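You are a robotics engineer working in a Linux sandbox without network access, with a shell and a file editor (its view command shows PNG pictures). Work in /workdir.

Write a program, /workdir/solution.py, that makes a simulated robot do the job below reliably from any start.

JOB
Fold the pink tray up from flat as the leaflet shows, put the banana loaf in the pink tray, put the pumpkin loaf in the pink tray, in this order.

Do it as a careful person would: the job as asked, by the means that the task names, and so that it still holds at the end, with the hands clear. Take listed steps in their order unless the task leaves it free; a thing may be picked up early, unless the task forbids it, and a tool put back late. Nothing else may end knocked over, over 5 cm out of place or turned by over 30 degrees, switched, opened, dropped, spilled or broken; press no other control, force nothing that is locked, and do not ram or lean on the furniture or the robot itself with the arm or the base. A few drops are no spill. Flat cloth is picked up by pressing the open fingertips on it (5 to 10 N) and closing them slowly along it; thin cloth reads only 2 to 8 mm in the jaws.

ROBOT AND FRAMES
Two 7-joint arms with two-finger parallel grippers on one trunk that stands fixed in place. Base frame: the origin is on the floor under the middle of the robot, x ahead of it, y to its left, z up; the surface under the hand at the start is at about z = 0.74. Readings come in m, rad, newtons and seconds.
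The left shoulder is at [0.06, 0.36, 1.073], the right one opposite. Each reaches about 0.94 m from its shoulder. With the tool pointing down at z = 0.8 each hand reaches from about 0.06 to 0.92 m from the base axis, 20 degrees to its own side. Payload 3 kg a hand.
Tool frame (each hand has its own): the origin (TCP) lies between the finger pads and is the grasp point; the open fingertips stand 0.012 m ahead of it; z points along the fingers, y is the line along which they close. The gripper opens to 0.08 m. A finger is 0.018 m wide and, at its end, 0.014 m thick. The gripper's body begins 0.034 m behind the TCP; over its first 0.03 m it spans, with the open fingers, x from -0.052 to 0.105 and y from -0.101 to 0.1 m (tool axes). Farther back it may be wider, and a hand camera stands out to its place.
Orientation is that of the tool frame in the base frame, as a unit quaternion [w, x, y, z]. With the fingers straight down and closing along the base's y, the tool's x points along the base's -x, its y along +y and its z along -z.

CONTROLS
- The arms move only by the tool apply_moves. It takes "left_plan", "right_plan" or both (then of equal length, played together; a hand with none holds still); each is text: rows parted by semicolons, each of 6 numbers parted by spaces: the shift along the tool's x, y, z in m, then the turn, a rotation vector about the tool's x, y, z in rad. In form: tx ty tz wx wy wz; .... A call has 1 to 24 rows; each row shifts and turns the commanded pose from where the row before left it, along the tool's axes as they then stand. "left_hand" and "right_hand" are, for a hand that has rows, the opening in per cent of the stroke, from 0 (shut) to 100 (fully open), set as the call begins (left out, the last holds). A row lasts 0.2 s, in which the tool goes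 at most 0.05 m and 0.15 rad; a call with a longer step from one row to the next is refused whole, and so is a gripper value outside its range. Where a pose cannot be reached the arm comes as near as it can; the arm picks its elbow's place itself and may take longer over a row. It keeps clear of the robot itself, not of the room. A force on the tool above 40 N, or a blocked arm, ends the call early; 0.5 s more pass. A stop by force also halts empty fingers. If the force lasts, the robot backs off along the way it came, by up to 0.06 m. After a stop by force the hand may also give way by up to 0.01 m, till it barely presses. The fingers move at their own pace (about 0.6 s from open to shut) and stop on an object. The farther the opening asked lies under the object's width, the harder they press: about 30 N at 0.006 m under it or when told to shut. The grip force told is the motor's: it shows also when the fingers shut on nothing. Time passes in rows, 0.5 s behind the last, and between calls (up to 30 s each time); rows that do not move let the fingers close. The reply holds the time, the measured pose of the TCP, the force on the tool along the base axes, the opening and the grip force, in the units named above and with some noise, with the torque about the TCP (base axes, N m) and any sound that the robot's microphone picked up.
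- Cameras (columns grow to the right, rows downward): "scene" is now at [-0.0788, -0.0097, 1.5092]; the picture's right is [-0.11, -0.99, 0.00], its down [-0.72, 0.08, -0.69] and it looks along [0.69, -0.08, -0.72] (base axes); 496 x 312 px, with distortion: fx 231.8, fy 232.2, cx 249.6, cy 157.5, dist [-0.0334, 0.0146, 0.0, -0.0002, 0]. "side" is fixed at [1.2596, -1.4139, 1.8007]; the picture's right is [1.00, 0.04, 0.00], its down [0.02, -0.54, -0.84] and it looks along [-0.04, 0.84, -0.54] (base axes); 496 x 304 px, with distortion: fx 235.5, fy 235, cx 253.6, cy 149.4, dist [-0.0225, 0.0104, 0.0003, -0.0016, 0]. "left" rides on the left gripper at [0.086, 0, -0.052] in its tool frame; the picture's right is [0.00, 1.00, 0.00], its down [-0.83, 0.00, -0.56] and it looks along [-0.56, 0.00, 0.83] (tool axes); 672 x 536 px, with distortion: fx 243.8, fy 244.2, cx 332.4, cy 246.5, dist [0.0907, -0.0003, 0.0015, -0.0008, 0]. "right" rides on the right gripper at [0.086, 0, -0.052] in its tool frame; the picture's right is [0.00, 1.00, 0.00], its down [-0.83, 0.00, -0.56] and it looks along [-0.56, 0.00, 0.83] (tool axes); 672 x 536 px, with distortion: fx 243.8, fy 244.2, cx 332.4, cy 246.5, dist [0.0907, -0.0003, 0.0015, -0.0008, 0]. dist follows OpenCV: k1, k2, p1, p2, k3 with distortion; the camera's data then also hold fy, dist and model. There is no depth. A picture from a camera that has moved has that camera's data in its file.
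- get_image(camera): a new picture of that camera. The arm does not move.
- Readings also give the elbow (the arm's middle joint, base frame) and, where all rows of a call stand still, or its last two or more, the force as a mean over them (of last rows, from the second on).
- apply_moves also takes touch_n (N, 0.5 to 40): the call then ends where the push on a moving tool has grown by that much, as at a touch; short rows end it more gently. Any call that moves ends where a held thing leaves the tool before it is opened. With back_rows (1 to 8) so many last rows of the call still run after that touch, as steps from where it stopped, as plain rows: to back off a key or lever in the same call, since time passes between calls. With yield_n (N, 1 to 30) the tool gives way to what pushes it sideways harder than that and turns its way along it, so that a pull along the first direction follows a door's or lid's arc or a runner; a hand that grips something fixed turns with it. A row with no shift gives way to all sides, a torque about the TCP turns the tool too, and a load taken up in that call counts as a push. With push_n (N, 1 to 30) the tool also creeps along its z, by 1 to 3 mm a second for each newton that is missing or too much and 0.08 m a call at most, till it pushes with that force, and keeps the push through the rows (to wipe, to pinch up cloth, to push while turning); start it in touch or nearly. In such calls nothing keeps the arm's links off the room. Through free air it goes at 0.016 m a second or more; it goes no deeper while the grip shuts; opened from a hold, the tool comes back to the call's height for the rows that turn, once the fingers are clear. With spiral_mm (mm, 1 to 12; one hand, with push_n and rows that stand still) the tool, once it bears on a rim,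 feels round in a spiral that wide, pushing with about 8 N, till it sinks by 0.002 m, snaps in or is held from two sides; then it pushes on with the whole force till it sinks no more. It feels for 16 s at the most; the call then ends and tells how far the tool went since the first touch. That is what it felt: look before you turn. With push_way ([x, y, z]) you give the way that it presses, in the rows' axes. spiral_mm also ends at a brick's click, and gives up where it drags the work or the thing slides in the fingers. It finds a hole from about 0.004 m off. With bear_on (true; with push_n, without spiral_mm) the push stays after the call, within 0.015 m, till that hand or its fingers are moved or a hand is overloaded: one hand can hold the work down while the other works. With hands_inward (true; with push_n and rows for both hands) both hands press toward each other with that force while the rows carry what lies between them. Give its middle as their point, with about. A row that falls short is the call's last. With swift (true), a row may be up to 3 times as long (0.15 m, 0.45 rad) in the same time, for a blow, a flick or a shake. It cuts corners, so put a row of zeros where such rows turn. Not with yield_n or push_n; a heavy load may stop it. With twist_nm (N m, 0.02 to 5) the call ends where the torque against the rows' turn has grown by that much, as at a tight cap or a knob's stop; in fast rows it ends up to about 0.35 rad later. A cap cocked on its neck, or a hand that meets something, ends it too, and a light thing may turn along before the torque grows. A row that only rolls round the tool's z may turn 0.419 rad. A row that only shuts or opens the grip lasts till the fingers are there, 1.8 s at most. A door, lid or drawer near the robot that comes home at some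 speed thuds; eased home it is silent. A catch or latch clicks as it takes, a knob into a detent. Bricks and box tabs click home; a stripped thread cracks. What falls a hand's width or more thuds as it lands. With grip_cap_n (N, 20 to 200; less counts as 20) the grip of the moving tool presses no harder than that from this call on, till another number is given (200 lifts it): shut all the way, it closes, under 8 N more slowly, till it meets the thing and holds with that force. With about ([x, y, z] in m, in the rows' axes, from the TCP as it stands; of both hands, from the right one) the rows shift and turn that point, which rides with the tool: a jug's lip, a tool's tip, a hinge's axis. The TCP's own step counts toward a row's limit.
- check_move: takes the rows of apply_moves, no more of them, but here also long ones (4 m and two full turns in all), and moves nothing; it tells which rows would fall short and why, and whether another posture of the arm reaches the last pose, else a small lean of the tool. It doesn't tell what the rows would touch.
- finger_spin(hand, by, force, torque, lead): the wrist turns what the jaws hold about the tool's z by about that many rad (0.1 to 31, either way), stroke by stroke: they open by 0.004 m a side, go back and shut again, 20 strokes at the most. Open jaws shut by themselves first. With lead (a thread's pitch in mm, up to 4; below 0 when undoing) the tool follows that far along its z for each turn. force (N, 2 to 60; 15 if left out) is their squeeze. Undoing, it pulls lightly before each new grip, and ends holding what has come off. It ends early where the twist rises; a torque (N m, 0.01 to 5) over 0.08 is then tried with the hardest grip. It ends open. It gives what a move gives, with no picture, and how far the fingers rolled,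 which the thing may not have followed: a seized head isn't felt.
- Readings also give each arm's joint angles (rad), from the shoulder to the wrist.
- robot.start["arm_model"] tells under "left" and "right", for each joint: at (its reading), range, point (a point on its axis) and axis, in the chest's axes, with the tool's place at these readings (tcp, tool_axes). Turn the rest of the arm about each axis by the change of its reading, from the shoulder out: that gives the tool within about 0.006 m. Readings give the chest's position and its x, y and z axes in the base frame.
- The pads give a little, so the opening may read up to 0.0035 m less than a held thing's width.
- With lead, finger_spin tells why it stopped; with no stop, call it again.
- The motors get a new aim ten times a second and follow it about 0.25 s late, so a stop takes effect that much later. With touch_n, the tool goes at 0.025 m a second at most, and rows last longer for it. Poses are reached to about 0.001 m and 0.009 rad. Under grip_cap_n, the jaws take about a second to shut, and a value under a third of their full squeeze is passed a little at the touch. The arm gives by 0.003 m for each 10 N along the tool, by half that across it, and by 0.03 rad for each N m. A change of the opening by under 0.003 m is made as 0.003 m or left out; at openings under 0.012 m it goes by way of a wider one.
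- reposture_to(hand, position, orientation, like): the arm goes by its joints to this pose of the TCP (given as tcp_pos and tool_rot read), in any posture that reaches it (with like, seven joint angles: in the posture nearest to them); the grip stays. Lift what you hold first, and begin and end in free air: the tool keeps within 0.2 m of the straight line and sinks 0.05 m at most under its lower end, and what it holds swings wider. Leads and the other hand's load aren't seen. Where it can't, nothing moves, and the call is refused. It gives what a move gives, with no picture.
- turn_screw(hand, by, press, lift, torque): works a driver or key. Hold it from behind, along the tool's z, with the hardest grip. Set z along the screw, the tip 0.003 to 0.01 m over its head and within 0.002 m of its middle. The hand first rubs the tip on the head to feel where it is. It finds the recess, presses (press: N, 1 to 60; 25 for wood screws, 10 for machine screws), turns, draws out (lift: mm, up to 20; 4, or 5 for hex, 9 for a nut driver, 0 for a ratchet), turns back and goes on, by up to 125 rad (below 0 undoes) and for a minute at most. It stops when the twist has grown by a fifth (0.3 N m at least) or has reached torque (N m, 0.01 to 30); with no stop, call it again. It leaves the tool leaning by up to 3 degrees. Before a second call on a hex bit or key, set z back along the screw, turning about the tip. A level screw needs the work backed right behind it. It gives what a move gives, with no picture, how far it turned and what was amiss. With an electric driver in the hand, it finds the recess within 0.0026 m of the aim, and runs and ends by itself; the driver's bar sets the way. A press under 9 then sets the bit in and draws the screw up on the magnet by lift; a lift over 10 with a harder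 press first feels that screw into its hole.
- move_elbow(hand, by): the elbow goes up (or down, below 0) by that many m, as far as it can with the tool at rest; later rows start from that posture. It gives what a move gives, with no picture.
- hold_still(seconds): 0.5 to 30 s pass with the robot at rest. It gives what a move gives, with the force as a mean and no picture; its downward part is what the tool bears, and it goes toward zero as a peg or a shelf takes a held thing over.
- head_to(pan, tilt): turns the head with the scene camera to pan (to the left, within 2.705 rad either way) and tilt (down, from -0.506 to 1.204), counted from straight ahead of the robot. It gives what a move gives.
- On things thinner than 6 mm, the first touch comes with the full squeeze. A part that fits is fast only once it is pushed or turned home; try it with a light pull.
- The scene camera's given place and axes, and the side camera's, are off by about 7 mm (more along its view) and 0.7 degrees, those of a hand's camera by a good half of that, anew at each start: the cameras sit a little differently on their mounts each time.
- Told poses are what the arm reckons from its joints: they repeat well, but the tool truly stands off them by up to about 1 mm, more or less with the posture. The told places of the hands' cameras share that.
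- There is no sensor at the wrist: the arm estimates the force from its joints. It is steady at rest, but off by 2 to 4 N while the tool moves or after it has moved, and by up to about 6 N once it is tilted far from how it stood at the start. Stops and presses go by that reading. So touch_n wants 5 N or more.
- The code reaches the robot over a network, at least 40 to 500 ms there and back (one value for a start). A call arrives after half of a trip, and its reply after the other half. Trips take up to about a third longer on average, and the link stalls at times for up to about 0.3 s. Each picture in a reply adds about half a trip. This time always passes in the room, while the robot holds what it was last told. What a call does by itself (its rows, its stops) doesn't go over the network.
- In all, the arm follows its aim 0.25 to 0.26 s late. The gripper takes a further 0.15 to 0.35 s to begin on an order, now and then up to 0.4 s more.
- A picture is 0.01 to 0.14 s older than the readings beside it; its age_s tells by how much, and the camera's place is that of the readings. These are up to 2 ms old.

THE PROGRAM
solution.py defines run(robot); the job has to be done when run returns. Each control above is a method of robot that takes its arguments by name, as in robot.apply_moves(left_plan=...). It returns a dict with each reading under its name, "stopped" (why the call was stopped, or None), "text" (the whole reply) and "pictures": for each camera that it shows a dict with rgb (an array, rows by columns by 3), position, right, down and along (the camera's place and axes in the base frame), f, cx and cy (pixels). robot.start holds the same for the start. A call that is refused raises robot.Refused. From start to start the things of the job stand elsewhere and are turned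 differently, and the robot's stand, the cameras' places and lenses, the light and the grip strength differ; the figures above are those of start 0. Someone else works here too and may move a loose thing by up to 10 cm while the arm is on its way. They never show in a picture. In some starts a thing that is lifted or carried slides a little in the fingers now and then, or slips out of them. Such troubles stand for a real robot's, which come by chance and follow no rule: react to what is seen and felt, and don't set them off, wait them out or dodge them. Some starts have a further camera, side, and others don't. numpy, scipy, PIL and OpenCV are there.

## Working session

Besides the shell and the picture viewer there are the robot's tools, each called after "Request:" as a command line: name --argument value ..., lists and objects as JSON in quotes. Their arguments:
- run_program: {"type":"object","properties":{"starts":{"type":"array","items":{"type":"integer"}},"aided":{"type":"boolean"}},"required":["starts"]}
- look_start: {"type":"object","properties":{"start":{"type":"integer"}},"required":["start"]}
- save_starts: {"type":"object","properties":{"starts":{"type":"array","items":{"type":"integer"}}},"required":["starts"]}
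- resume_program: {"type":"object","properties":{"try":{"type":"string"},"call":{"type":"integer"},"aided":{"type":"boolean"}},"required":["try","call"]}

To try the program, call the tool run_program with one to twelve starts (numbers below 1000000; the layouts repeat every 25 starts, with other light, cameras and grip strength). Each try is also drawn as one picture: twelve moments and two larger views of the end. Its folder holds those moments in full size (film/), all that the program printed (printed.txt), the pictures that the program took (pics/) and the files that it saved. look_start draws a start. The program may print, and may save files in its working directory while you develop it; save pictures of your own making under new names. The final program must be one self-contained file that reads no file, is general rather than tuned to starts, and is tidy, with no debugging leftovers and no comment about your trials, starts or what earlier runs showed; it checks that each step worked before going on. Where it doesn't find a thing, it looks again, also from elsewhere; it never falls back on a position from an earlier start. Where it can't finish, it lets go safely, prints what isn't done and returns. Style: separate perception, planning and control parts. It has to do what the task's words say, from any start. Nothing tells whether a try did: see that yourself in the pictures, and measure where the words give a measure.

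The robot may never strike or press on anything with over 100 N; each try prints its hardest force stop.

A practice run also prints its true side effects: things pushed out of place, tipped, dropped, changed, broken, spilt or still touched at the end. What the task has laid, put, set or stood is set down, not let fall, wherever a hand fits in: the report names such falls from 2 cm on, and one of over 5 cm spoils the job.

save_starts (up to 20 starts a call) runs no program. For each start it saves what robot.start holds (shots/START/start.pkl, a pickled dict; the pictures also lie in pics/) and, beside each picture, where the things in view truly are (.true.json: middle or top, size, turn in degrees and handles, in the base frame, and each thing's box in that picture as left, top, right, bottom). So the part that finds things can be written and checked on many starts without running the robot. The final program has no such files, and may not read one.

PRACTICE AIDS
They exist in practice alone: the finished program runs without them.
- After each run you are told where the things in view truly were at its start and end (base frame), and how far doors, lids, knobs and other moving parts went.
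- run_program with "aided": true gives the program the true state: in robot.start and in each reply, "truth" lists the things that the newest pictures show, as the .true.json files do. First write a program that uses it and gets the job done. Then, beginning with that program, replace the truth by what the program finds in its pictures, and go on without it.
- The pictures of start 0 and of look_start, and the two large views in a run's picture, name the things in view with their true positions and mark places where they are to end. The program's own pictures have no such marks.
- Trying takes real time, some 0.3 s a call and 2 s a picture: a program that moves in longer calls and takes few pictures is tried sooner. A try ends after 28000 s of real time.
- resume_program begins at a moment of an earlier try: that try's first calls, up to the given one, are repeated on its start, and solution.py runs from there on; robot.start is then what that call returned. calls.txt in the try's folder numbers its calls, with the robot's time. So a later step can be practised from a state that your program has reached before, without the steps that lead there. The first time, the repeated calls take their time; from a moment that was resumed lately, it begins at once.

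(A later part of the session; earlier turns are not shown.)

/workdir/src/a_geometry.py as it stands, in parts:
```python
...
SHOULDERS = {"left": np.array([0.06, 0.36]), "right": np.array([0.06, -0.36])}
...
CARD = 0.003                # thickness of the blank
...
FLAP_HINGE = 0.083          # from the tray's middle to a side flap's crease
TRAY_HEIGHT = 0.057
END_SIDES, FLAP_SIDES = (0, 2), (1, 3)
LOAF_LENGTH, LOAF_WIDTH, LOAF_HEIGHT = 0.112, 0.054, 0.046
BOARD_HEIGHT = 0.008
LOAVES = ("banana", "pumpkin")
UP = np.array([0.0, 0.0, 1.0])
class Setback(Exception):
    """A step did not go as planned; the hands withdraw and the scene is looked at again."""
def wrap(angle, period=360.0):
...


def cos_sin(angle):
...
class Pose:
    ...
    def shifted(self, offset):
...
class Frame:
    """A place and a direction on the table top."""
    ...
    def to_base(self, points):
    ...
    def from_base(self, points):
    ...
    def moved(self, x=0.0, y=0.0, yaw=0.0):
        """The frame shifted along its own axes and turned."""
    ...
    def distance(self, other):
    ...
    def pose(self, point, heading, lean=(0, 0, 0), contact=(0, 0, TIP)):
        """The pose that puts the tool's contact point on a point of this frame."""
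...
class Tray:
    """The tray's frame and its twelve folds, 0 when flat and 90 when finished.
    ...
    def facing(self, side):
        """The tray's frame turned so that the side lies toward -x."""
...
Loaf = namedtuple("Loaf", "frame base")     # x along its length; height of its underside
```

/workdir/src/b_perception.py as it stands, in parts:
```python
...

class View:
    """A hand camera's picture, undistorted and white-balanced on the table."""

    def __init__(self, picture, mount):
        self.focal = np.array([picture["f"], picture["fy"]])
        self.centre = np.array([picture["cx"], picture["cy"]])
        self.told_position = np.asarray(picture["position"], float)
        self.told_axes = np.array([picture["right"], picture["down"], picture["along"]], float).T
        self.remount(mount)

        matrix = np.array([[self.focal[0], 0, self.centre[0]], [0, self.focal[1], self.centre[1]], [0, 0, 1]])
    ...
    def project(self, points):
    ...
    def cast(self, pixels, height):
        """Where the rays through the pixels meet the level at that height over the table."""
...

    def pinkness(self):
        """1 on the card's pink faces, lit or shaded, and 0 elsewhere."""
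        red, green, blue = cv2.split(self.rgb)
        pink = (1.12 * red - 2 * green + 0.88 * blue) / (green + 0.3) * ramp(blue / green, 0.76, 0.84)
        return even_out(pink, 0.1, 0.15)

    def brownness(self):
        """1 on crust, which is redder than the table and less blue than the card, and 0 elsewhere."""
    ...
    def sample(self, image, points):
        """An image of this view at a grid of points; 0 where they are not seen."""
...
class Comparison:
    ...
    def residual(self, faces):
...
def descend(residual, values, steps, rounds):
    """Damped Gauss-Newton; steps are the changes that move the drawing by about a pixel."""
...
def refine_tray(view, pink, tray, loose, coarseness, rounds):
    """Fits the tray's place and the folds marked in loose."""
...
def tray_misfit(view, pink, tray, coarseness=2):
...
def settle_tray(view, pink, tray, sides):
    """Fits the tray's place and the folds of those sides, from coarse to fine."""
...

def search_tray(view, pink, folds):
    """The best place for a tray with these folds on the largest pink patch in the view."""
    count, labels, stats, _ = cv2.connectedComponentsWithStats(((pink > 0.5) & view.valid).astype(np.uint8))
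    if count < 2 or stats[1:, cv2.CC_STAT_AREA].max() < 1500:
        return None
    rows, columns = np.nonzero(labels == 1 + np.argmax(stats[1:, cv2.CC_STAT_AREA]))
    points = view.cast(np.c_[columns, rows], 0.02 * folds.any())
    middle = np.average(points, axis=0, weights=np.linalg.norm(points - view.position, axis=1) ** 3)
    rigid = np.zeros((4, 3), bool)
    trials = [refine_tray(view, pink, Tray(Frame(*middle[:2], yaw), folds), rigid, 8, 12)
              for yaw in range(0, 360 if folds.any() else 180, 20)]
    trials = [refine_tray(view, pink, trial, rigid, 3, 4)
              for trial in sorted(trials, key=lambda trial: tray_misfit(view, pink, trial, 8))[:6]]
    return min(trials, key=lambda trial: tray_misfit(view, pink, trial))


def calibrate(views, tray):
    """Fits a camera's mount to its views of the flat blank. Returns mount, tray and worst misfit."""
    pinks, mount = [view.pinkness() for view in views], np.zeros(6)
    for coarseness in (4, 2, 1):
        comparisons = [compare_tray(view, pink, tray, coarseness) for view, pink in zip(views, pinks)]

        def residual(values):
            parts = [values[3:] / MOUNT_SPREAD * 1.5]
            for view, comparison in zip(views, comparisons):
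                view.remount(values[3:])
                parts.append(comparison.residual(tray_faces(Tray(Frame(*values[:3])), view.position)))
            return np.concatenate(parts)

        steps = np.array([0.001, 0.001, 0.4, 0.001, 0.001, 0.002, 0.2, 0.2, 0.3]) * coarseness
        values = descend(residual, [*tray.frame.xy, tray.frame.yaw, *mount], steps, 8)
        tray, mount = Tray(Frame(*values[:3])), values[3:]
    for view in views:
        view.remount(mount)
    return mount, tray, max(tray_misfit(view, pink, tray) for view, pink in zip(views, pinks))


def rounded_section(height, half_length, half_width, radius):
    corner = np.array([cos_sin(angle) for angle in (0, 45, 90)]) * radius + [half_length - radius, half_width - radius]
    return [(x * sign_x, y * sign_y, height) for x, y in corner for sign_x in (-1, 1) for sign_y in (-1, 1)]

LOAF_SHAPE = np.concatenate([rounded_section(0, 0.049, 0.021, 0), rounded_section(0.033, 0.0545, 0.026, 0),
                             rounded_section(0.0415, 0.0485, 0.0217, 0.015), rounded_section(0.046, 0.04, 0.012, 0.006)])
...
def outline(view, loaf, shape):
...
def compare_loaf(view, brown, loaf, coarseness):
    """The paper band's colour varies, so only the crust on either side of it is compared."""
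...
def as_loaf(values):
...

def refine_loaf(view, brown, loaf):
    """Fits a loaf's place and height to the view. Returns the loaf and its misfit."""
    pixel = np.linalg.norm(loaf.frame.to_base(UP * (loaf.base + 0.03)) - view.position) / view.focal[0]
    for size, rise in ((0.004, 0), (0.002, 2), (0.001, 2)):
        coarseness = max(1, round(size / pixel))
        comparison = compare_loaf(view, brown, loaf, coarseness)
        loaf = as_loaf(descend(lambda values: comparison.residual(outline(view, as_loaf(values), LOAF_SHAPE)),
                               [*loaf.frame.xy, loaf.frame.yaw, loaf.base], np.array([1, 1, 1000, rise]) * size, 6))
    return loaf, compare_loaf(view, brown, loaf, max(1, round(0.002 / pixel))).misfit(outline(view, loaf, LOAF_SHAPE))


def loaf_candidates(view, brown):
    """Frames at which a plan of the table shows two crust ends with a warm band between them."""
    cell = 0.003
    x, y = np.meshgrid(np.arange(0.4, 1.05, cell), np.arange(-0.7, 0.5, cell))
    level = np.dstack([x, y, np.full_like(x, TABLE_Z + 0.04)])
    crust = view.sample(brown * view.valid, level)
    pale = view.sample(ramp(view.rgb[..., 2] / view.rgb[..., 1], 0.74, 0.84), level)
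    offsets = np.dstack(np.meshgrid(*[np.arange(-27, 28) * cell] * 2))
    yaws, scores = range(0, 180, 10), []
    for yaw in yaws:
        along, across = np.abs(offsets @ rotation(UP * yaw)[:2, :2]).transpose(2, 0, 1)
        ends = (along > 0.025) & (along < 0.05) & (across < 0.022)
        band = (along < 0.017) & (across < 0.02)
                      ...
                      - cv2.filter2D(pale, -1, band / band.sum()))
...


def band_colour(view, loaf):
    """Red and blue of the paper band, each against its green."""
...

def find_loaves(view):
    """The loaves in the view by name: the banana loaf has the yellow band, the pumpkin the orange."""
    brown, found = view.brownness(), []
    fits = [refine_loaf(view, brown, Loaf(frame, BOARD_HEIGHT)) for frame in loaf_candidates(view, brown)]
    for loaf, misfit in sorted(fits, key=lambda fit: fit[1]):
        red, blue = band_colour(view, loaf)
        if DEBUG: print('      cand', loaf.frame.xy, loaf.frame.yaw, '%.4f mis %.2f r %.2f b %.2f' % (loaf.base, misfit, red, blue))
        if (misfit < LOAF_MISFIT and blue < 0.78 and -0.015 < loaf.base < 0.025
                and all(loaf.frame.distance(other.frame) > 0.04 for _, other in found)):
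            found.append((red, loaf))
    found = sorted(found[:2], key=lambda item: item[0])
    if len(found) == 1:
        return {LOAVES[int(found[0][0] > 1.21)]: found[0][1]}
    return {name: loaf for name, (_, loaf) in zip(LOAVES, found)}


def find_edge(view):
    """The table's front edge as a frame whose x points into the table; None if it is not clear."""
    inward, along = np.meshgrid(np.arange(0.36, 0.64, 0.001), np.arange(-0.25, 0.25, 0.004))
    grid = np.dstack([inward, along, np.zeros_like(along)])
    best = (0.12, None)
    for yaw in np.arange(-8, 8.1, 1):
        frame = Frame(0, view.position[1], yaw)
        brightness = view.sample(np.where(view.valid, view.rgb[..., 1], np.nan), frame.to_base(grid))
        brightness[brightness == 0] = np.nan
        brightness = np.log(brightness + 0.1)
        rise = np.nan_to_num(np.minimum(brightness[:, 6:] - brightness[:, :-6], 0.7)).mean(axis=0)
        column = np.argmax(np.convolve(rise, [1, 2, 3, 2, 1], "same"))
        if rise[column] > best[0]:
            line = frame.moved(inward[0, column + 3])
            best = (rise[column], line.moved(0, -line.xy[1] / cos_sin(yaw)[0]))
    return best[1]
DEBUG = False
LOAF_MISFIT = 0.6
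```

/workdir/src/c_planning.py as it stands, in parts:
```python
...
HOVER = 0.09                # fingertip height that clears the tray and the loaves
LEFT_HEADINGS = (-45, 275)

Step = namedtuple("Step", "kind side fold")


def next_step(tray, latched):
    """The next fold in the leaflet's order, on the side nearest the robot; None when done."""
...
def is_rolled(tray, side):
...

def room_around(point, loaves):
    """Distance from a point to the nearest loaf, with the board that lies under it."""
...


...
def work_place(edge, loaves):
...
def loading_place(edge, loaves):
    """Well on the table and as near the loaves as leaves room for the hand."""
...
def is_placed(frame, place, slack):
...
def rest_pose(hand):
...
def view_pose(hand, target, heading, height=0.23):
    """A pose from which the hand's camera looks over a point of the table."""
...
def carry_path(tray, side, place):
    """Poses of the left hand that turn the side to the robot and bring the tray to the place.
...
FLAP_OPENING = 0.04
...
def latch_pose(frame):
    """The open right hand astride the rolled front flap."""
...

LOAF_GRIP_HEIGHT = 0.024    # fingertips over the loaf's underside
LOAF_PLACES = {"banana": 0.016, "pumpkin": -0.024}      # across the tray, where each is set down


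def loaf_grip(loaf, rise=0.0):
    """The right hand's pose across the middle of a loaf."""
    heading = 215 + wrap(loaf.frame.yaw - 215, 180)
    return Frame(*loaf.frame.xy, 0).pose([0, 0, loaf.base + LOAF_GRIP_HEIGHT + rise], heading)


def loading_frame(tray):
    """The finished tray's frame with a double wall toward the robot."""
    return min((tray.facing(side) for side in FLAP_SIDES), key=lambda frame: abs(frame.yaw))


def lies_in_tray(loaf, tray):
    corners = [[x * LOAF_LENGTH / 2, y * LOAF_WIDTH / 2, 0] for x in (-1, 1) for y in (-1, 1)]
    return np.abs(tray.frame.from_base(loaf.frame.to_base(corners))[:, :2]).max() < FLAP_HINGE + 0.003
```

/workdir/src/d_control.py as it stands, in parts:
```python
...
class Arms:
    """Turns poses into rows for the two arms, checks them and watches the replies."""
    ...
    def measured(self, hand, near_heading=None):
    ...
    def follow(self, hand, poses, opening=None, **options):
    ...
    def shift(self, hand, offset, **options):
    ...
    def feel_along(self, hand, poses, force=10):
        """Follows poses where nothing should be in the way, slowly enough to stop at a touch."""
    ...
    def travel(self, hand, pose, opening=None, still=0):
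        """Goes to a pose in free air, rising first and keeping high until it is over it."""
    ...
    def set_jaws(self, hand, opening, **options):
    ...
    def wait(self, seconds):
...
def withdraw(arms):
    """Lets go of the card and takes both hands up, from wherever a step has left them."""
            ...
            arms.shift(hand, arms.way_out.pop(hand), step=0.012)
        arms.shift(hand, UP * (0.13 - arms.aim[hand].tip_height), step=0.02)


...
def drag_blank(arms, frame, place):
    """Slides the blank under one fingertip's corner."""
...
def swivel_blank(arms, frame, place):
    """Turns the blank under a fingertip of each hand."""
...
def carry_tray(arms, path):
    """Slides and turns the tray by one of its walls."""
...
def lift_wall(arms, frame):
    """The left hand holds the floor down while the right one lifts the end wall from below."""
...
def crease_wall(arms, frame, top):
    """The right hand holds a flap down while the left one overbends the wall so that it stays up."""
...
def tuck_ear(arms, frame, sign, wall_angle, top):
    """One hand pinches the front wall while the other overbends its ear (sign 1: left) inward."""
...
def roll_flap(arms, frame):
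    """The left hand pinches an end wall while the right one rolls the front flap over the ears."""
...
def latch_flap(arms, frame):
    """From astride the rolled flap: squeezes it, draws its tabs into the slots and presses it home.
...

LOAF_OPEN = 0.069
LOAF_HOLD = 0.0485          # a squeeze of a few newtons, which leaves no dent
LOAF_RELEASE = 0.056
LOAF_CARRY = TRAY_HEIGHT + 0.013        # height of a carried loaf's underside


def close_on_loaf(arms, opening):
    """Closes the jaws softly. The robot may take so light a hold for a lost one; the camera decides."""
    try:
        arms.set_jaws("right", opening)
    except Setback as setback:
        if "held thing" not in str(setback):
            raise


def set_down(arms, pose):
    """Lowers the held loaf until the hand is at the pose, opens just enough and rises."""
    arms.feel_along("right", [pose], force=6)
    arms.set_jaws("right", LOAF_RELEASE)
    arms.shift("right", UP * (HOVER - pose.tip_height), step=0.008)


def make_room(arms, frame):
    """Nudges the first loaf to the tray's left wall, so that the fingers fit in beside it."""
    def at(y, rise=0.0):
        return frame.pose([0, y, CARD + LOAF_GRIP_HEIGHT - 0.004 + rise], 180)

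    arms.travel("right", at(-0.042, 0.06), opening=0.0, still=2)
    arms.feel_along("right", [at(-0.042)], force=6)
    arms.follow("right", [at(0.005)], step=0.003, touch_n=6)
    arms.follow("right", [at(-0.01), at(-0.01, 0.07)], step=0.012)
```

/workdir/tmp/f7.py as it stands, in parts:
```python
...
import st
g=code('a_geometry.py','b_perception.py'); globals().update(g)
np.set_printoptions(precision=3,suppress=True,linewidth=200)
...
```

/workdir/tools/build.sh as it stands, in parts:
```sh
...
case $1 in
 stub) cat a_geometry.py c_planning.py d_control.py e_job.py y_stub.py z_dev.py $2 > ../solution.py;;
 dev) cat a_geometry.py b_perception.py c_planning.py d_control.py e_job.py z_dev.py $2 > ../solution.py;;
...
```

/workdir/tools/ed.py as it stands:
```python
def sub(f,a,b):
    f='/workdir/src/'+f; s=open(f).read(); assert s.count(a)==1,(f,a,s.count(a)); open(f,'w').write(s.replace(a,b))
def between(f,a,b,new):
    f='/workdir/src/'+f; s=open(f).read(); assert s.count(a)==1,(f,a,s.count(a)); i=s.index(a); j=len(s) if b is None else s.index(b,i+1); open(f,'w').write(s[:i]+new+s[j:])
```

View /workdir/tmp/m.png

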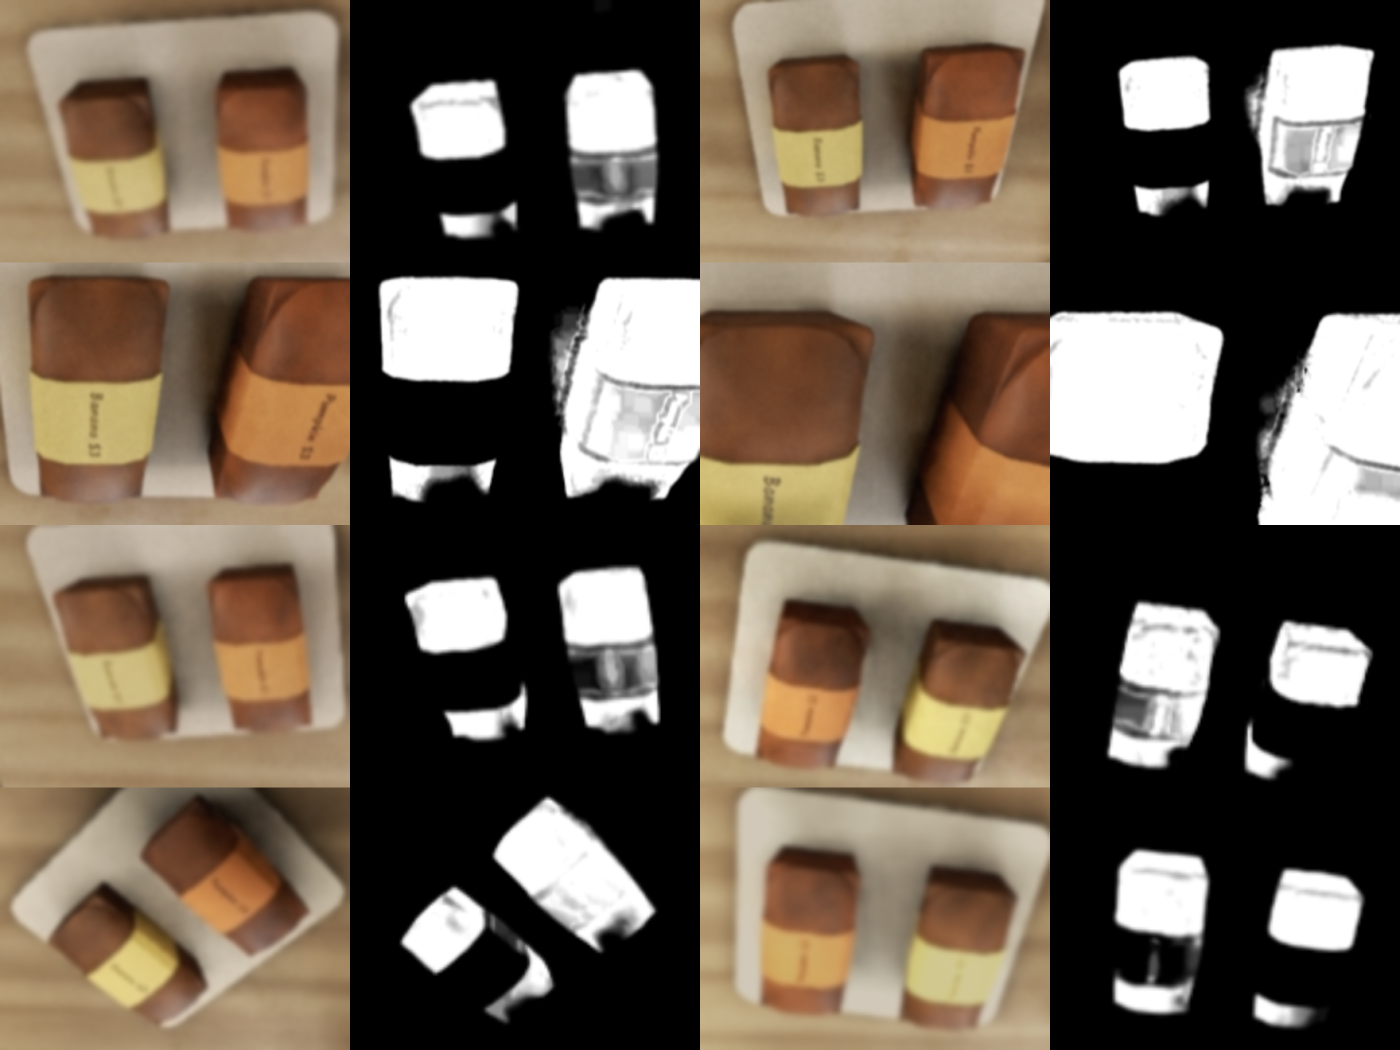

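```bash
cd /workdir && cat runs/037_start0/printed.txt | grep -v NOTE | cut -c1-260; grep -v NOTE runs/036_start0/printed.txt | cut -c1-230 | head -30; grep -h NOTE runs/037_start0/printed.txt | cut -c1-200 | sed 's/NOTE [0-9]*//' | sort | uniq -c | head
```

```text
0.08 0.0495 {} 0 48.4/3S@1.3 49.4/3@1.4 48.5/2S@1.4 48.5/4S@1.3 48.5/3S@1.4 48.6/3S@1.3 49.2/3S@1.5 48.6/3S@1.3 49.0/2S@1.4 48.4/4S@1.2
0.056 0.0495 {} 0 50.0/2@1.0 48.7/3S@1.1 48.4/3S@1.2 50.0/2@1.0 49.8/2@1.2 48.5/3S@1.1 50.0/2@1.2 50.0/3@0.9 49.0/3S@1.3 49.4/3@0.9
0.066 0.0495 {'touch_n': 30} 1 49.9/2@1.2 48.5/3S@1.2 50.0/2@1.4 49.9/2@1.2 43.8/11S@1.2 48.8/3S@1.2 49.0/3S@1.2 49.0/3S@1.5 48.5/3S@1.1 50.0/2@1.0
0.066 0.0495 {} 2 49.0/2S@1.3 49.0/3S@1.4 49.3/2S@1.5 49.9/2@2.2 48.6/3S@1.4 43.5/11S@1.3 49.9/2@2.0 43.5/10S@1.4 49.8/1@2.2 43.5/11S@1.4
0.066 0.0495 {'yield_n': 30} 0 49.9/2@1.2 43.5/11S@1.3 50.2/2@1.0 49.9/2@1.2 43.5/11S@1.5 50.0/2@1.2 49.9/2@1.0 49.3/3S@1.6 50.0/2@1.0 49.9/0S@1.4
0.066 0.0495 {'swift': True} 0 43.8/11S@1.1 43.8/11S@1.2 50.0/2@1.2 49.1/3S@1.3 49.9/2@1.1 43.7/10S@1.3 49.0/2S@1.3 48.7/3S@1.2 48.7/3S@1.2 48.5/3S@1.2
0.066 0.0495 {} 1 50.2/2@1.2 49.9/3@1.2 48.8/3S@1.3 43.8/11S@1.2 43.8/12S@1.2 43.7/11S@1.2 48.7/3S@1.4 48.5/3S@1.6 50.2/2@1.0 49.9/2@1.2
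0.08 0.044 {} 0 45.5/7@1.9 45.6/6@1.2 45.3/7@1.9 46.1/7@1.6 45.2/8@1.7 45.5/7@2.0 45.5/7@1.9 45.5/7@2.0 45.5/7@1.9 46.1/6@1.3
   LEFT-TOOL
   LEFT-TOOL
   LEFT-TOOL
   LEFT-TOOL
banana loaf 47.5/4 (47.5/4) 45.4/8S (45.4/7) 40.8/13S (46.7/3) 46.5/2 (46.4/3) 44.9/4S (45.0/3) 46.7/2 (46.7/2) 46.5/2 (46.4/2) 45.0/3S (45.1/4)
['0.785/0 45.0/4', '0.785/0 45.0/4', '0.785/0 45.0/3', '0.785/0 45.0/4']
   LEFT-TOOL
   LEFT-TOOL
   LEFT-TOOL
pumpkin loaf 47.7/4 (47.7/4) 46.4/6S (46.4/6) 47.4/4 (47.4/4) 47.4/4 (47.4/4) 47.6/5 (47.5/4) 47.2/4 (48.2/3) 41.9/14S (46.1/4) 41.9/13S (46.9/3)
['0.771/0 47.2/0', '0.771/0 47.2/0', '0.771/0 47.2/0', '0.771/0 47.2/0']
```

```bash
cd /workdir && python3 - <<'E'
import sys; sys.path.insert(0,'tools')
from ed import *
B='b_perception.py'
sub(B,'''

class View:''','''TRAY_MISFIT = 0.35          # the most that a drawn model may disagree with the picture
LOAF_MISFIT = 0.9


class View:''')
sub(B,'''    def pinkness(self):''','''    def ignore(self, points):
        """Leaves out what the points' hull covers, with a margin."""
        hull = cv2.convexHull(np.clip(self.project(points), -2000, 2000).astype(np.int32))
        covered = cv2.fillConvexPoly(np.zeros(self.valid.shape, np.uint8), hull, 1)
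        self.valid &= cv2.dilate(covered, np.ones((13, 13))) == 0

    def pinkness(self):''')
between(B,'def search_tray','def calibrate','''def search_tray(view, pink, folds):
    """The best place for a tray with these folds on the largest pink patch in the view."""
    count, labels, stats, _ = cv2.connectedComponentsWithStats(((pink > 0.5) & view.valid).astype(np.uint8))
    if count < 2 or stats[1:, cv2.CC_STAT_AREA].max() < 1500:
        return None
    rows, columns = np.nonzero(labels == 1 + np.argmax(stats[1:, cv2.CC_STAT_AREA]))
    points = view.cast(np.c_[columns, rows], 0.02 * folds.any())
    middle = np.average(points, axis=0, weights=np.linalg.norm(points - view.position, axis=1) ** 3)
    rigid = np.zeros((4, 3), bool)
    trials = [refine_tray(view, pink, Tray(Frame(*middle[:2], yaw), folds), rigid, 8, 12)
              for yaw in range(0, 360 if folds.any() else 180, 20)]
    trials = [refine_tray(view, pink, trial, rigid, 3, 4)
              for trial in sorted(trials, key=lambda trial: tray_misfit(view, pink, trial, 8))[:6]]
    return min(trials, key=lambda trial: tray_misfit(view, pink, trial))


def find_blank(view):
    """The flat blank, as well as a camera finds it before its mount is known; else None."""
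    pink = view.pinkness()
    tray = search_tray(view, pink, np.zeros((4, 3)))
    return tray if tray is not None and tray_misfit(view, pink, tray, 4) < 2 * TRAY_MISFIT else None


def track_tray(view, expected, worked=()):
    """The tray near where it is expected, else anywhere in the view, else with other folds; or None.

    worked lists the sides whose folds have changed since they were last seen.
    """
    pink = view.pinkness()

    def misfit(tray):
        return tray_misfit(view, pink, tray)

    best = settle_tray(view, pink, expected, list(worked))
    if misfit(best) > TRAY_MISFIT / 2:
        found = search_tray(view, pink, expected.folds)
        if found is not None:
            found = settle_tray(view, pink, found, list(worked))
            best = found if misfit(found) < 0.8 * misfit(best) else best
    if misfit(best) > TRAY_MISFIT and np.isfinite(misfit(best)):
        best = settle_tray(view, pink, best, list(range(4)))
    return best if misfit(best) <= TRAY_MISFIT else None


''')
between(B,'def refine_loaf','def loaf_candidates','''def refine_loaf(view, brown, loaf, aloft=False):
    """Fits a loaf's place, and its height if it is aloft. Returns the loaf and its misfit."""
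    pixel = np.linalg.norm(loaf.frame.to_base(UP * (loaf.base + 0.03)) - view.position) / view.focal[0]
    for size in (0.004, 0.002, 0.001):
        comparison = compare_loaf(view, brown, loaf, int(np.clip(size / pixel + 0.5, 1, 12)))
        loaf = as_loaf(descend(lambda values: comparison.residual(outline(view, as_loaf(values), LOAF_SHAPE)),
                               [*loaf.frame.xy, loaf.frame.yaw, loaf.base], np.array([1, 1, 1000, aloft]) * size, 6))
    comparison = compare_loaf(view, brown, loaf, int(np.clip(0.002 / pixel + 0.5, 1, 12)))
    return loaf, comparison.misfit(outline(view, loaf, LOAF_SHAPE))


def support_height(view, frame):
    """The height of what a loaf lies on, by the colour round it: tray, board or table."""
    ring = np.array([[(0.07 * cos, 0.04 * sin, 0.004) for cos, sin in map(cos_sin, range(0, 360, 5))]])
    seen, pink, brown, pale = (view.sample(image, frame.to_base(ring)) for image in (
        view.valid, view.pinkness(), view.brownness(), view.rgb[..., 2] > 0.79 * view.rgb[..., 1]))
    bare = (seen * (1 - brown)).sum()
    if (pink * seen).sum() > 0.4 * bare:
        return CARD
    return BOARD_HEIGHT if (pale * seen).sum() > 0.3 * bare else 0.0


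def track_loaf(view, expected, aloft=False):
    """The loaf if it is within a finger's width or so of where it is expected; else None."""
    loaf, misfit = refine_loaf(view, view.brownness(), expected, aloft)
    near = loaf.frame.distance(expected.frame) < 0.025 and abs(loaf.base - expected.base) < 0.02
    return loaf if near and misfit < LOAF_MISFIT else None


''')
between(B,'def find_loaves',None,'''def find_loaves(view):
    """The loaves in the view by name: the banana loaf has the yellow band, the pumpkin the orange."""
    brown, found = view.brownness(), []
    fits = [refine_loaf(view, brown, Loaf(frame, support_height(view, frame)))
            for frame in loaf_candidates(view, brown)]
    for loaf, misfit in sorted(fits, key=lambda fit: fit[1]):
        red, blue = band_colour(view, loaf)
        if misfit < LOAF_MISFIT and blue < 0.78 and all(
                loaf.frame.distance(other.frame) > 0.04 for _, other in found):
            found.append((red, loaf))
    found = sorted(found[:2], key=lambda item: item[0])
    if len(found) == 1:
        return {LOAVES[int(found[0][0] > 1.23)]: found[0][1]}
    return {name: loaf for name, (_, loaf) in zip(LOAVES, found)}


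def find_edge(views):
    """The table's front edge, where dark floor turns to wood, as a frame with x inward; or None."""
    inward, along = np.meshgrid(np.arange(0.36, 0.64, 0.001), np.arange(-0.15, 0.45, 0.004))
    grid = np.dstack([inward, along, np.zeros_like(along)])
    images = [np.where(view.valid, view.rgb[..., 1], 0) for view in views]
    best_rise, edge = 0.25, None
    for yaw in np.arange(-8, 8.1, 0.5):
        frame = Frame(0, 0, yaw)
        green = np.concatenate([view.sample(image, frame.to_base(grid)) for view, image in zip(views, images)])
        seen = cv2.erode((green > 0).astype(np.uint8), np.ones((3, 13)))[:, 3:-3]
        rise = np.minimum(np.log((green[:, 6:] + 0.1) / (green[:, :-6] + 0.1)), 0.8)
        rise = np.convolve((rise * seen).sum(axis=0) / (seen.sum(axis=0) + 20), np.array([1, 2, 3, 2, 1]) / 9, "same")
        if rise.max() > best_rise:
            best_rise, edge = rise.max(), frame.moved(inward[0, np.argmax(rise) + 3])
    return edge


class Eyes:
    """The two hand cameras and what is known of their mounts."""

    def __init__(self, robot):
        self.robot = robot
        self.mounts = {hand: np.zeros(6) for hand in SHOULDERS}

    def view(self, hand):
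        return View(self.robot.get_image(camera=hand)["pictures"][hand], self.mounts[hand])
''')

P='c_planning.py'
between(P,'LOAF_GRIP_HEIGHT =',None,'''LOAF_GRIP_HEIGHT = 0.024    # fingertips over the loaf's underside
LOAF_CARRY = TRAY_HEIGHT + 0.014        # height of a carried loaf's underside
LOAF_ASIDE = 0.047          # across the tray: the first loaf lies against an end wall


def loaf_grip(loaf, rise=0.0):
    """The right hand's pose across the middle of a loaf."""
    heading = 215 + wrap(loaf.frame.yaw - 215, 180)
    return Frame(*loaf.frame.xy, 0).pose([0, 0, loaf.base + LOAF_GRIP_HEIGHT + rise], heading)


def loaf_in_grip(pose):
    """Where a loaf is when the hand at this pose holds it as planned."""
    return Loaf(Frame(*pose.position[:2], pose.heading), pose.tip_height - LOAF_GRIP_HEIGHT)


def front_flap(tray):
    return min(FLAP_SIDES, key=lambda side: abs(tray.facing(side).yaw))


def lies_in_tray(loaf, tray):
    corners = [[x * LOAF_LENGTH / 2, y * LOAF_WIDTH / 2, 0] for x in (-1, 1) for y in (-1, 1)]
    return np.abs(tray.frame.from_base(loaf.frame.to_base(corners))[:, :2]).max() < FLAP_HINGE + 0.005


def room_beside(frame, loaf):
    """Which way across the tray a loaf lies (1: left), and how far its inner side is from the middle."""
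    offset = frame.from_base(loaf.frame.origin)[1]
    cos, sin = np.abs(cos_sin(loaf.frame.yaw - frame.yaw))
    return (1 if offset > -0.005 else -1), abs(offset) - LOAF_WIDTH / 2 * cos - 0.01 * sin


def loaf_place(frame, first=None):
    """Where a loaf is set down so that the fingers fit in on both sides of it."""
    return Loaf(frame.moved(0, 0.016 if first is None else -0.023 * room_beside(frame, first)[0]), CARD)


def nudge_path(frame, loaf):
    """The closed fingers' way down beside the first loaf and across, till it lies against the wall."""
    sign, _ = room_beside(frame, loaf)
    x, y, _ = frame.from_base(loaf.frame.origin)

    def at(across, rise=0.0):
        return frame.pose([np.clip(x, -0.03, 0.03), sign * across, CARD + 0.02 + rise], 180)

    start, end = max(sign * y - 0.062, -0.048), LOAF_ASIDE - 0.041
    return [at(start, 0.06), at(start)], [at(end)], [at(end - 0.015), at(end - 0.015, 0.07)]
''')
sub(P,'''LEFT_HEADINGS = (-45, 275)
''','''LEFT_HEADINGS = (-45, 275)
WALL_OVERBEND = 151         # the card springs back to a little under a right angle from these
EAR_OVERBEND = 163
''')
sub(P,'''def room_around(''','''def after_latching(tray, side):
    """The tray as it stands once the flap on that side holds the walls and its two ears square."""
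    folds = tray.folds.copy()
    folds[side] = 90
    folds[END_SIDES, 0] = 89
    folds[(side - 1) % 4, 2] = folds[(side + 1) % 4, 1] = 90
    return Tray(tray.frame, folds)


def room_around(''')

C='d_control.py'
sub(C,'UP * (0.13 - arms.aim[hand].tip_height)','UP * (HOVER + 0.02 - arms.aim[hand].tip_height)')
between(C,'LOAF_OPEN =',None,'''LOAF_OPEN = 0.069
LOAF_HOLD = 0.049           # a squeeze of a few newtons, which leaves no dent
LOAF_RELEASE = 0.056


def close_on_loaf(arms):
    """Closes the jaws in small steps until they press lightly."""
    for opening in LOAF_HOLD - 0.0035 * np.arange(3):
        try:
            arms.set_jaws("right", opening)
        except Setback as setback:      # the robot may take so soft a hold for a lost one
            if "held thing" not in str(setback):
                raise
        arms.wait(0.6)
        if arms.reading["right_finger_force"] > 1.0:
            return
    arms.set_jaws("right", LOAF_OPEN)
    raise Setback("the jaws found no loaf")


def set_down(arms, pose):
    """Lowers the held loaf until the hand is at the pose, opens just enough and rises."""
    for _ in range(3):
        touched = arms.follow("right", [pose], step=0.005, touch_n=7)
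        if not touched or arms.aim["right"].tip_height < pose.tip_height + 0.005:
            arms.set_jaws("right", max(arms.opening("right") + 0.007, LOAF_RELEASE))
            arms.shift("right", UP * (HOVER - pose.tip_height), step=0.008)
            return
        arms.shift("right", UP * 0.002, still=2)
    raise Setback("the loaf does not go down")


def nudge_loaf(arms, frame, loaf):
    """Pushes the first loaf against an end wall, so that the fingers fit in with the second."""
    beside, push, back = nudge_path(frame, loaf)
    arms.travel("right", beside[0], opening=0.0, still=2)
    arms.feel_along("right", beside[1:], force=7)
    arms.follow("right", push, step=0.003, touch_n=7)
    arms.follow("right", back, step=0.012)


def straddle_flap(arms, frame):
    """Brings the open right hand down astride a flap that is rolled but not latched."""
    arms.travel("right", latch_pose(frame).shifted(UP * 0.07), FLAP_OPENING)
    arms.feel_along("right", [latch_pose(frame)])
''')
E
cat > src/e_job.py <<'E'


# ======================================================================================
# The job
# ======================================================================================

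SURVEY_HEADINGS = {"left": (180, 90, 250), "right": (270, 180)}
BLANK_LOOKOUTS = ((0.66, 0.16), (0.76, 0.2), (0.68, -0.02), (0.66, 0.36))
LOAF_LOOKOUTS = ((0.68, -0.24), (0.8, -0.24), (0.66, -0.05), (0.6, -0.42))


class GiveUp(Exception):
    """The job cannot be finished."""


class Job:
    """Looks, takes the next step, and looks again."""

    def __init__(self, robot):
        self.arms = Arms(robot)
        self.eyes = Eyes(robot)
        self.tries = Counter()
        self.edge = None
        self.tray = None
        self.worked = set()     # sides that were folded since the last look
        self.latched = set()
        self.loaves = {}        # by name, where each was last seen lying
        self.held = None
        self.loaded = []

    def attempt(self, name, limit, action, *arguments):
        """Runs one try of a step; after a setback the hands withdraw. Returns whether it ran through."""
        self.tries[name] += 1
        if self.tries[name] > limit:
            raise GiveUp("%s did not succeed in %d tries" % (name, limit))
        try:
            action(*arguments)
            return True
        except Setback as setback:
            print("%s: %s" % (name, setback))
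            withdraw(self.arms)
            return False

    def rest(self, hand):
        self.arms.travel(hand, rest_pose(hand))

    # ---- looking

    def view(self, hand, target, heading=180, height=0.23):
        self.rest("right" if hand == "left" else "left")
        self.arms.travel(hand, view_pose(hand, target, heading, height), still=2)
        return self.eyes.view(hand)

    def survey(self):
        """Finds the blank, calibrates both cameras on it, and finds the table's edge and the loaves."""
        blanks = (find_blank(self.view("left", target, height=0.28)) for target in BLANK_LOOKOUTS)
        self.tray = next((blank for blank in blanks if blank is not None), None)
        if self.tray is None:
            raise Setback("the blank is not in sight")
        sideways = []
        for hand, headings in SURVEY_HEADINGS.items():
            views = [self.view(hand, self.tray.frame.xy - [0.045 * (heading != 180), 0], heading)
                     for heading in headings]
            mount, self.tray, misfit = calibrate(views, self.tray)
            if misfit > TRAY_MISFIT:
                raise Setback("the views of the blank disagree")
            self.eyes.mounts[hand] = mount
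            sideways += [view for view, heading in zip(views, headings) if heading != 180]
        self.edge = find_edge(sideways)
        if self.edge is None:
            raise Setback("the table's edge is not in sight")
        self.look_for_loaves(LOAVES)

    def look_for_loaves(self, names):
        """Looks where the loaves were last seen, then elsewhere, until those named are found."""
        known = [self.loaves[name].frame.xy for name in names if name in self.loaves]
        missing = set(names)
        for heading, height in ((180, 0.22), (250, 0.26)):
            for target in [*known, *LOAF_LOOKOUTS]:
                view = self.view("right", np.asarray(target) - [0.05 * (heading != 180), 0], heading, height)
                found = find_loaves(view)
                self.loaves.update(found)
                missing -= set(found)
                if not missing:
                    return
        raise Setback("the %s loaf is not in sight" % " and the ".join(sorted(missing)))

    def look_at_tray(self, hand="left", height=0.23):
        """Measures the tray from over it; where it has moved or is unclear, looks again."""
        for heading, rise in ((180, 0), (180, 0.05), (130 if hand == "left" else 240, 0.05), (180, 0.1), (180, 0)):
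            aimed_at = self.tray.frame
            view = self.view(hand, aimed_at.xy, heading, height + rise)
            if hand == "right":
                self.loaves.update(find_loaves(view))
            tray = self.tray_among_loaves(view)
            if tray is not None:
                self.tray = tray
                if tray.frame.distance(aimed_at) < 0.04:
                    self.worked.clear()
                    self.latched = {side for side in self.latched if is_rolled(tray, side)}
                    return
        raise GiveUp("the tray cannot be made out")

    def tray_among_loaves(self, view, held=None):
        lying = [loaf for name, loaf in self.loaves.items() if name != self.held and loaf.base == CARD]
        for loaf in lying + [held] * (held is not None):
            view.ignore(loaf.frame.to_base(LOAF_SHAPE + UP * loaf.base))
        return track_tray(view, self.tray, self.worked)

    def look_in_hand(self):
        """The view of the right camera, and the loaf where it hangs in the fingers or None."""
        self.arms.follow("right", [self.arms.aim["right"]], still=1)
        view = self.eyes.view("right")
        return view, track_loaf(view, loaf_in_grip(self.arms.measured("right")), aloft=True)

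    # ---- folding

    def fold_tray(self):
        while True:
            self.look_at_tray()
            step = next_step(self.tray, self.latched)
            if step is None:
                return
            name = "%s %d.%d" % step
            place = work_place(self.edge, self.loaves.values())
            needs_overhang = step.kind in ("lift wall", "roll flap")
            if is_placed(self.tray.facing(step.side), place, 1 if needs_overhang else 2.5):
                self.attempt(name, 4, self.fold, step, self.tries[name])
            else:
                self.attempt("placing the tray to " + name, 8, self.place_tray, step.side, place)

    def place_tray(self, side, place):
        """Brings the tray to the place with that side toward the robot."""
        frame = self.tray.facing(side)
        if self.tray.folds[END_SIDES, 0].max() >= 60:
            carry_tray(self.arms, carry_path(self.tray, side, place))
        elif abs(frame.yaw - place.yaw) > 3 and frame.distance(place) < 0.05:
            swivel_blank(self.arms, frame, place)
        else:
            drag_blank(self.arms, frame, place)
            place = Frame(*place.xy, frame.yaw)
        self.tray = Tray(Frame(*place.xy, wrap(place.yaw - 90 * side - 180)), self.tray.folds)

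    def fold(self, step, earlier_tries):
        arms, frame = self.arms, self.tray.facing(step.side)
        self.worked.add(step.side)
        if step.kind == "lift wall":
            lift_wall(arms, frame)
        elif step.kind == "crease wall":
            crease_wall(arms, frame, WALL_OVERBEND + 3 * earlier_tries)
        elif step.kind == "tuck ear":
            sign = 1 if step.fold == 1 else -1
            tuck_ear(arms, frame, sign, self.tray.folds[step.side, 0], EAR_OVERBEND + 3 * earlier_tries)
        else:
            if step.kind == "roll flap":
                roll_flap(arms, frame)
            else:
                self.rest("left")
                straddle_flap(arms, frame)
            self.tray = after_latching(self.tray, step.side)
            if latch_flap(arms, frame):
                self.latched.add(step.side)
                self.worked.clear()

    # ---- loading

    def load_tray(self):
        self.look_for_loaves(LOAVES)
        while True:
            if self.held is not None:
                self.attempt("setting the %s loaf down" % self.held, 5, self.deliver)
                continue
            if np.linalg.norm(self.tray.frame.xy - SHOULDERS["right"]) > 0.74 or not self.tries["moving the tray"]:
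                self.attempt("moving the tray", 5, self.bring_tray)
            self.look_at_tray("right", 0.18)
            self.loaded = [name for name in LOAVES if lies_in_tray(self.loaves[name], self.tray)]
            if len(self.loaded) == len(LOAVES):
                return
            frame = self.tray.facing(front_flap(self.tray))
            first = self.loaves[self.loaded[0]] if self.loaded else None
            if first is not None and room_beside(frame, first)[1] < 0.013:
                self.attempt("making room", 4, nudge_loaf, self.arms, frame, first)
            else:
                name = next(name for name in LOAVES if name not in self.loaded)
                self.attempt("picking the %s loaf up" % name, 6, self.fetch, name)

    def bring_tray(self):
        self.look_at_tray()
        outside = [loaf for name, loaf in self.loaves.items() if name not in self.loaded]
        self.place_tray(front_flap(self.tray), loading_place(self.edge, outside))

    def fetch(self, name):
        """Comes down on a loaf in stages, checking at each that it still lies there, and lifts it."""
        arms = self.arms
        self.look_for_loaves([name])
        for rise in (0.09, 0.035):
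            arms.follow("right", [loaf_grip(self.loaves[name], rise)], LOAF_OPEN, still=2)
            loaf = track_loaf(self.eyes.view("right"), self.loaves[name])
            if loaf is None:
                raise Setback("the loaf has moved")
            self.loaves[name] = loaf
        arms.follow("right", [loaf_grip(loaf, 0.035)])
        arms.feel_along("right", [loaf_grip(loaf)], force=7)
        close_on_loaf(arms)
        self.held = name
        arms.shift("right", UP * 0.014, step=0.004)
        _, hanging = self.look_in_hand()
        if hanging is None or hanging.base < loaf.base + 0.007:
            self.held = None
            set_down(arms, loaf_grip(loaf))
            raise Setback("the loaf did not come up")

    def deliver(self):
        """Carries the held loaf over the tray, checks both, and sets it down."""
        arms = self.arms
        first = self.loaves[self.loaded[0]] if self.loaded else None
        self.check_hold()
        for _ in range(3):
            frame = self.tray.facing(front_flap(self.tray))
            place = loaf_place(frame, first)
            arms.follow("right", [loaf_grip(place, LOAF_CARRY - CARD)], step=0.015, turn=5)
            view, hanging = self.check_hold()
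            tray = self.tray_among_loaves(view, hanging)
            if tray is None:
                tray = self.tray_among_loaves(self.view("right", frame.xy, height=0.16), self.check_hold(False)[1])
            if tray is None:
                raise Setback("the tray is not under the hand")
            still_there = tray.frame.distance(self.tray.frame) < 0.006
            self.tray = tray
            if still_there:
                along = place.frame.from_base(hanging.frame.origin)[0]
                set_down(arms, loaf_grip(Loaf(place.frame.moved(-along), CARD)))
                self.held = None
                return
        raise Setback("the tray keeps moving")

    def check_hold(self, level=True):
        """Makes sure that the loaf is in the fingers, and raises it to clear the tray's walls."""
        view, hanging = self.look_in_hand()
        if hanging is None:
            self.held = None
            raise Setback("the loaf has slipped out")
        if level and hanging.base < LOAF_CARRY - 0.005:
            self.arms.shift("right", UP * (LOAF_CARRY - hanging.base), step=0.012)
        return view, hanging

    # ---- ending

    def stop_safely(self):
        """Puts a held loaf back where it lay and takes the hands clear."""
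        try:
            if self.held is not None:
                loaf = self.loaves[self.held]
                self.arms.travel("right", loaf_grip(loaf, LOAF_CARRY))
                set_down(self.arms, loaf_grip(loaf))
            withdraw(self.arms)
        except Setback as setback:
            print("While letting go: %s" % setback)

    def unfinished(self):
        steps = ["folding the tray"] * (len(self.latched) < len(FLAP_SIDES))
        return steps + ["putting the %s loaf in the tray" % name for name in LOAVES if name not in self.loaded]


def run(robot):
    job = Job(robot)
    try:
        while not job.attempt("surveying the table", 4, job.survey):
            pass
        job.fold_tray()
        job.load_tray()
        job.rest("right")
        print("The tray is folded and both loaves lie in it.")
    except (GiveUp, Setback, robot.Refused) as reason:
        job.stop_safely()
        print("Stopped because %s. Not done: %s." % (reason, ", ".join(job.unfinished()) or "nothing"))
E
sed -i 's/find_edge(View(load(V\[i\]\[.path.\]),M\[r,V\[i\]\[.hand.\]\]))) for i in(0,1,2,3,4,5,8)/find_edge([View(load(V[i]["path"]),M[r,V[i]["hand"]]) for i in I])) for I in((3,4),(3,),(4,))/' tmp/f7.py; python3 tmp/f7.py runs | cut -c1-130;  python3 tmp/f7.py shots | awk '/none/ || /m0.[4-9]/'
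```

```text
039_start3 [(np.float64(0.521), 0.0), (np.float64(0.52), 0.0), (np.float64(0.52), -0.5)]
  4 z1.02 | b [ 1 -1 -1  0] m0.67 r1.10 b0.67 | p none px[351 261]
  598 z0.94 | b [ 0 -1  0  0] m0.57 r1.10 b0.63 | p [ 0 -1  0  0] m0.65 r1.43 b0.56
  601 z0.87 | b [-1  0  0  0] m0.51 r1.11 b0.63 | p [-1 -1  0  0] m0.68 r1.45 b0.56
  626 z0.91 | b [4 0 0 0] m0.27 r1.12 b0.58 | p [ 2 -1 -3  0] m0.59 r1.35 b0.58
  637 z0.91 | b [ 4 -1  0  0] m0.22 r1.12 b0.58 | p [ 1 -1 -3  0] m0.55 r1.35 b0.59
  640 z0.94 | b [2 0 1 0] m0.26 r1.13 b0.64 | p [ 0 -1  0  0] m0.53 r1.47 b0.56
  643 z0.87 | b none px[760 175] | p [ 0 -1  0  0] m0.52 r1.45 b0.57
  666 z0.91 | b [ 3 -1  1  0] m0.17 r1.12 b0.57 | p [ 4  0 -1  0] m0.10 r1.48 b0.54
040_start5 [(np.float64(0.519), 0.0), (np.float64(0.518), -0.5), (np.float64(0.52), 0.5)]
  4 z1.02 | b [ 0  3 -2  0] m0.26 r1.05 b0.67 | p [-1  2  0  0] m0.24 r1.34 b0.58
  473 z0.94 | b [0 1 0 0] m0.05 r1.16 b0.54 | p [-1  0  1  0] m0.07 r1.60 b0.51
  476 z0.87 | b [-1  0  1  0] m0.02 r1.14 b0.55 | p [-1 -1  1  0] m0.17 r1.49 b0.54
  497 z0.91 | b none px[337 328] | p [2 1 1 0] m0.19 r1.37 b0.58
040_start10 [(np.float64(0.473), -0.5), (np.float64(0.473), 0.0), (np.float64(0.473), -0.5)]
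  4 z1.02 | b [ 0 -2  0  0] m0.33 r1.09 b0.64 | p [-1 -1  0  0] m0.05 r1.40 b0.57
  477 z0.94 | b [ 1 -2 -1  0] m0.10 r1.11 b0.57 | p [ 0  0 -1  0] m0.05 r1.55 b0.53
  480 z0.87 | b [ 1 -1 -1  0] m0.01 r1.13 b0.56 | p [1 0 0 0] m0.02 r1.55 b0.52
  505 z0.91 | b [ 4 -2 -1  0] m0.19 r1.13 b0.53 | p none px[-118  178]
  516 z0.91 | b [ 4 -3  0  0] m0.13 r1.13 b0.53 | p none px[-110  180]
  519 z0.94 | b [ -65 -400   79    5] m0.16 r1.54 b0.54 | p [ 94 424  49  -5] m0.59 r1.64 b0.61
  522 z0.87 | b none px[334 435] | p [ 1 -1 -1  0] m0.02 r1.58 b0.51
  547 z0.91 | b [ 4 -3  0  0] m0.13 r1.14 b0.53 | p [ 3 -2 -1  0] m0.11 r1.61 b0.52
040_start8 [(np.float64(0.519), -0.5), (np.float64(0.52), 0.0), (np.float64(0.52), -0.5)]
  4 z1.02 | b [ 4 -1  1  0] m0.16 r1.11 b0.67 | p [ 2 -2  0  0] m0.12 r1.42 b0.57
  473 z0.94 | b [ 1 -2  0  0] m0.03 r1.18 b0.50 | p [ 0 -1 -1  0] m0.03 r1.40 b0.56
  476 z0.87 | b [ 1 -1  0 -8] m0.28 r1.16 b0.51 | p [-1 -1 -1  0] m0.01 r1.38 b0.58
  499 z0.91 | b [ 4 -1  0  0] m0.22 r1.17 b0.49 | p [  0  -6 -10   0] m0.03 r1.38 b0.59
  510 z0.91 | b [ 5 -2  0  0] m0.10 r1.17 b0.49 | p [-1 -3 -1  0] m0.03 r1.36 b0.60
  513 z0.94 | b none px[698 154] | p [ 0 -2  0  0] m0.03 r1.77 b0.50
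  516 z0.87 | b none px[1017  -13] | p [-1 -1  0  0] m0.01 r1.75 b0.51
  539 z0.91 | b [ 5 -2  0  0] m0.10 r1.18 b0.48 | p [ 3 -1 -1  0] m0.12 r1.73 b0.50
040_start1 [(np.float64(0.519), -0.5), (np.float64(0.52), 0.0), (np.float64(0.519), -0.5)]
  4 z1.02 | b [3 0 0 0] m0.06 r1.09 b0.65 | p [ 3 -1 -1  0] m0.04 r1.38 b0.58
  448 z0.94 | b [0 0 0 0] m0.07 r1.15 b0.51 | p [0 0 0 0] m0.22 r1.72 b0.52
  451 z0.87 | b [-1  0  0  0] m0.10 r1.14 b0.51 | p [-1  1  0  0] m0.20 r1.74 b0.52
  476 z0.91 | b [3 0 0 0] m0.20 r1.17 b0.49 | p none px[162 330]
  487 z0.91 | b [ 4 -1  1  0] m0.12 r1.17 b0.49 | p none px[162 329]
  490 z0.94 | b none px[667  69] | p [0 1 0 0] m0.08 r1.76 b0.51
  493 z0.87 | b none px[881   7] | p [-2  1  0  0] m0.19 r1.73 b0.52
  516 z0.91 | b [ 4 -1  0  0] m0.08 r1.17 b0.49 | p [ 2  0 -1  0] m0.11 r1.75 b0.52
0 | b [ 0 -7  4  0] m0.80 r1.07 b0.64 | p [-1 -7  0  0] m0.18 r1.43 b0.59
3 | b [ 1 13 -1  0] m0.65 r1.09 b0.69 | p [ 2 11  0  0] m0.83 r1.35 b0.59
4 | b [-7 -4 -1  0] m0.44 r1.10 b0.60 | p [-2 -4  0 -8] m0.04 r1.44 b0.51
7 | b none px[393 272] | p [ 2  1 -3  0] m0.38 r1.40 b0.59
8 | b none px[631 344] | p none px[586 339]
11 | b [2 1 0 0] m0.85 r1.09 b0.64 | p [0 1 0 0] m0.66 r1.55 b0.57
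28 | b [-11   0  -1   0] m0.45 r1.09 b0.61 | p [-11  -2   0   0] m0.41 r1.67 b0.52
30 | b [-90   0  -2   0] m0.64 r1.43 b0.55 | p [-210  -28    1   -8] m1.59 r1.61 b0.67
32 | b [-5  2 -1  0] m0.75 r1.05 b0.72 | p [-2  4  1  0] m0.42 r1.26 b0.59
35 | b [0 3 2 0] m0.46 r1.09 b0.66 | p [-2  3  1  0] m0.39 r1.36 b0.58
37 | b none px[478 364] | p none px[480 340]
51 | b none px[487 364] | p [-411 -282  -86   -8] m0.87 r1.69 b0.64
53 | b [-4 92  0  0] m0.06 r1.44 b0.56 | p [-264   73  -69    0] m0.86 r1.72 b0.65
55 | b none px[361 312] | p [-6 -1 -1  0] m0.42 r1.41 b0.58
```

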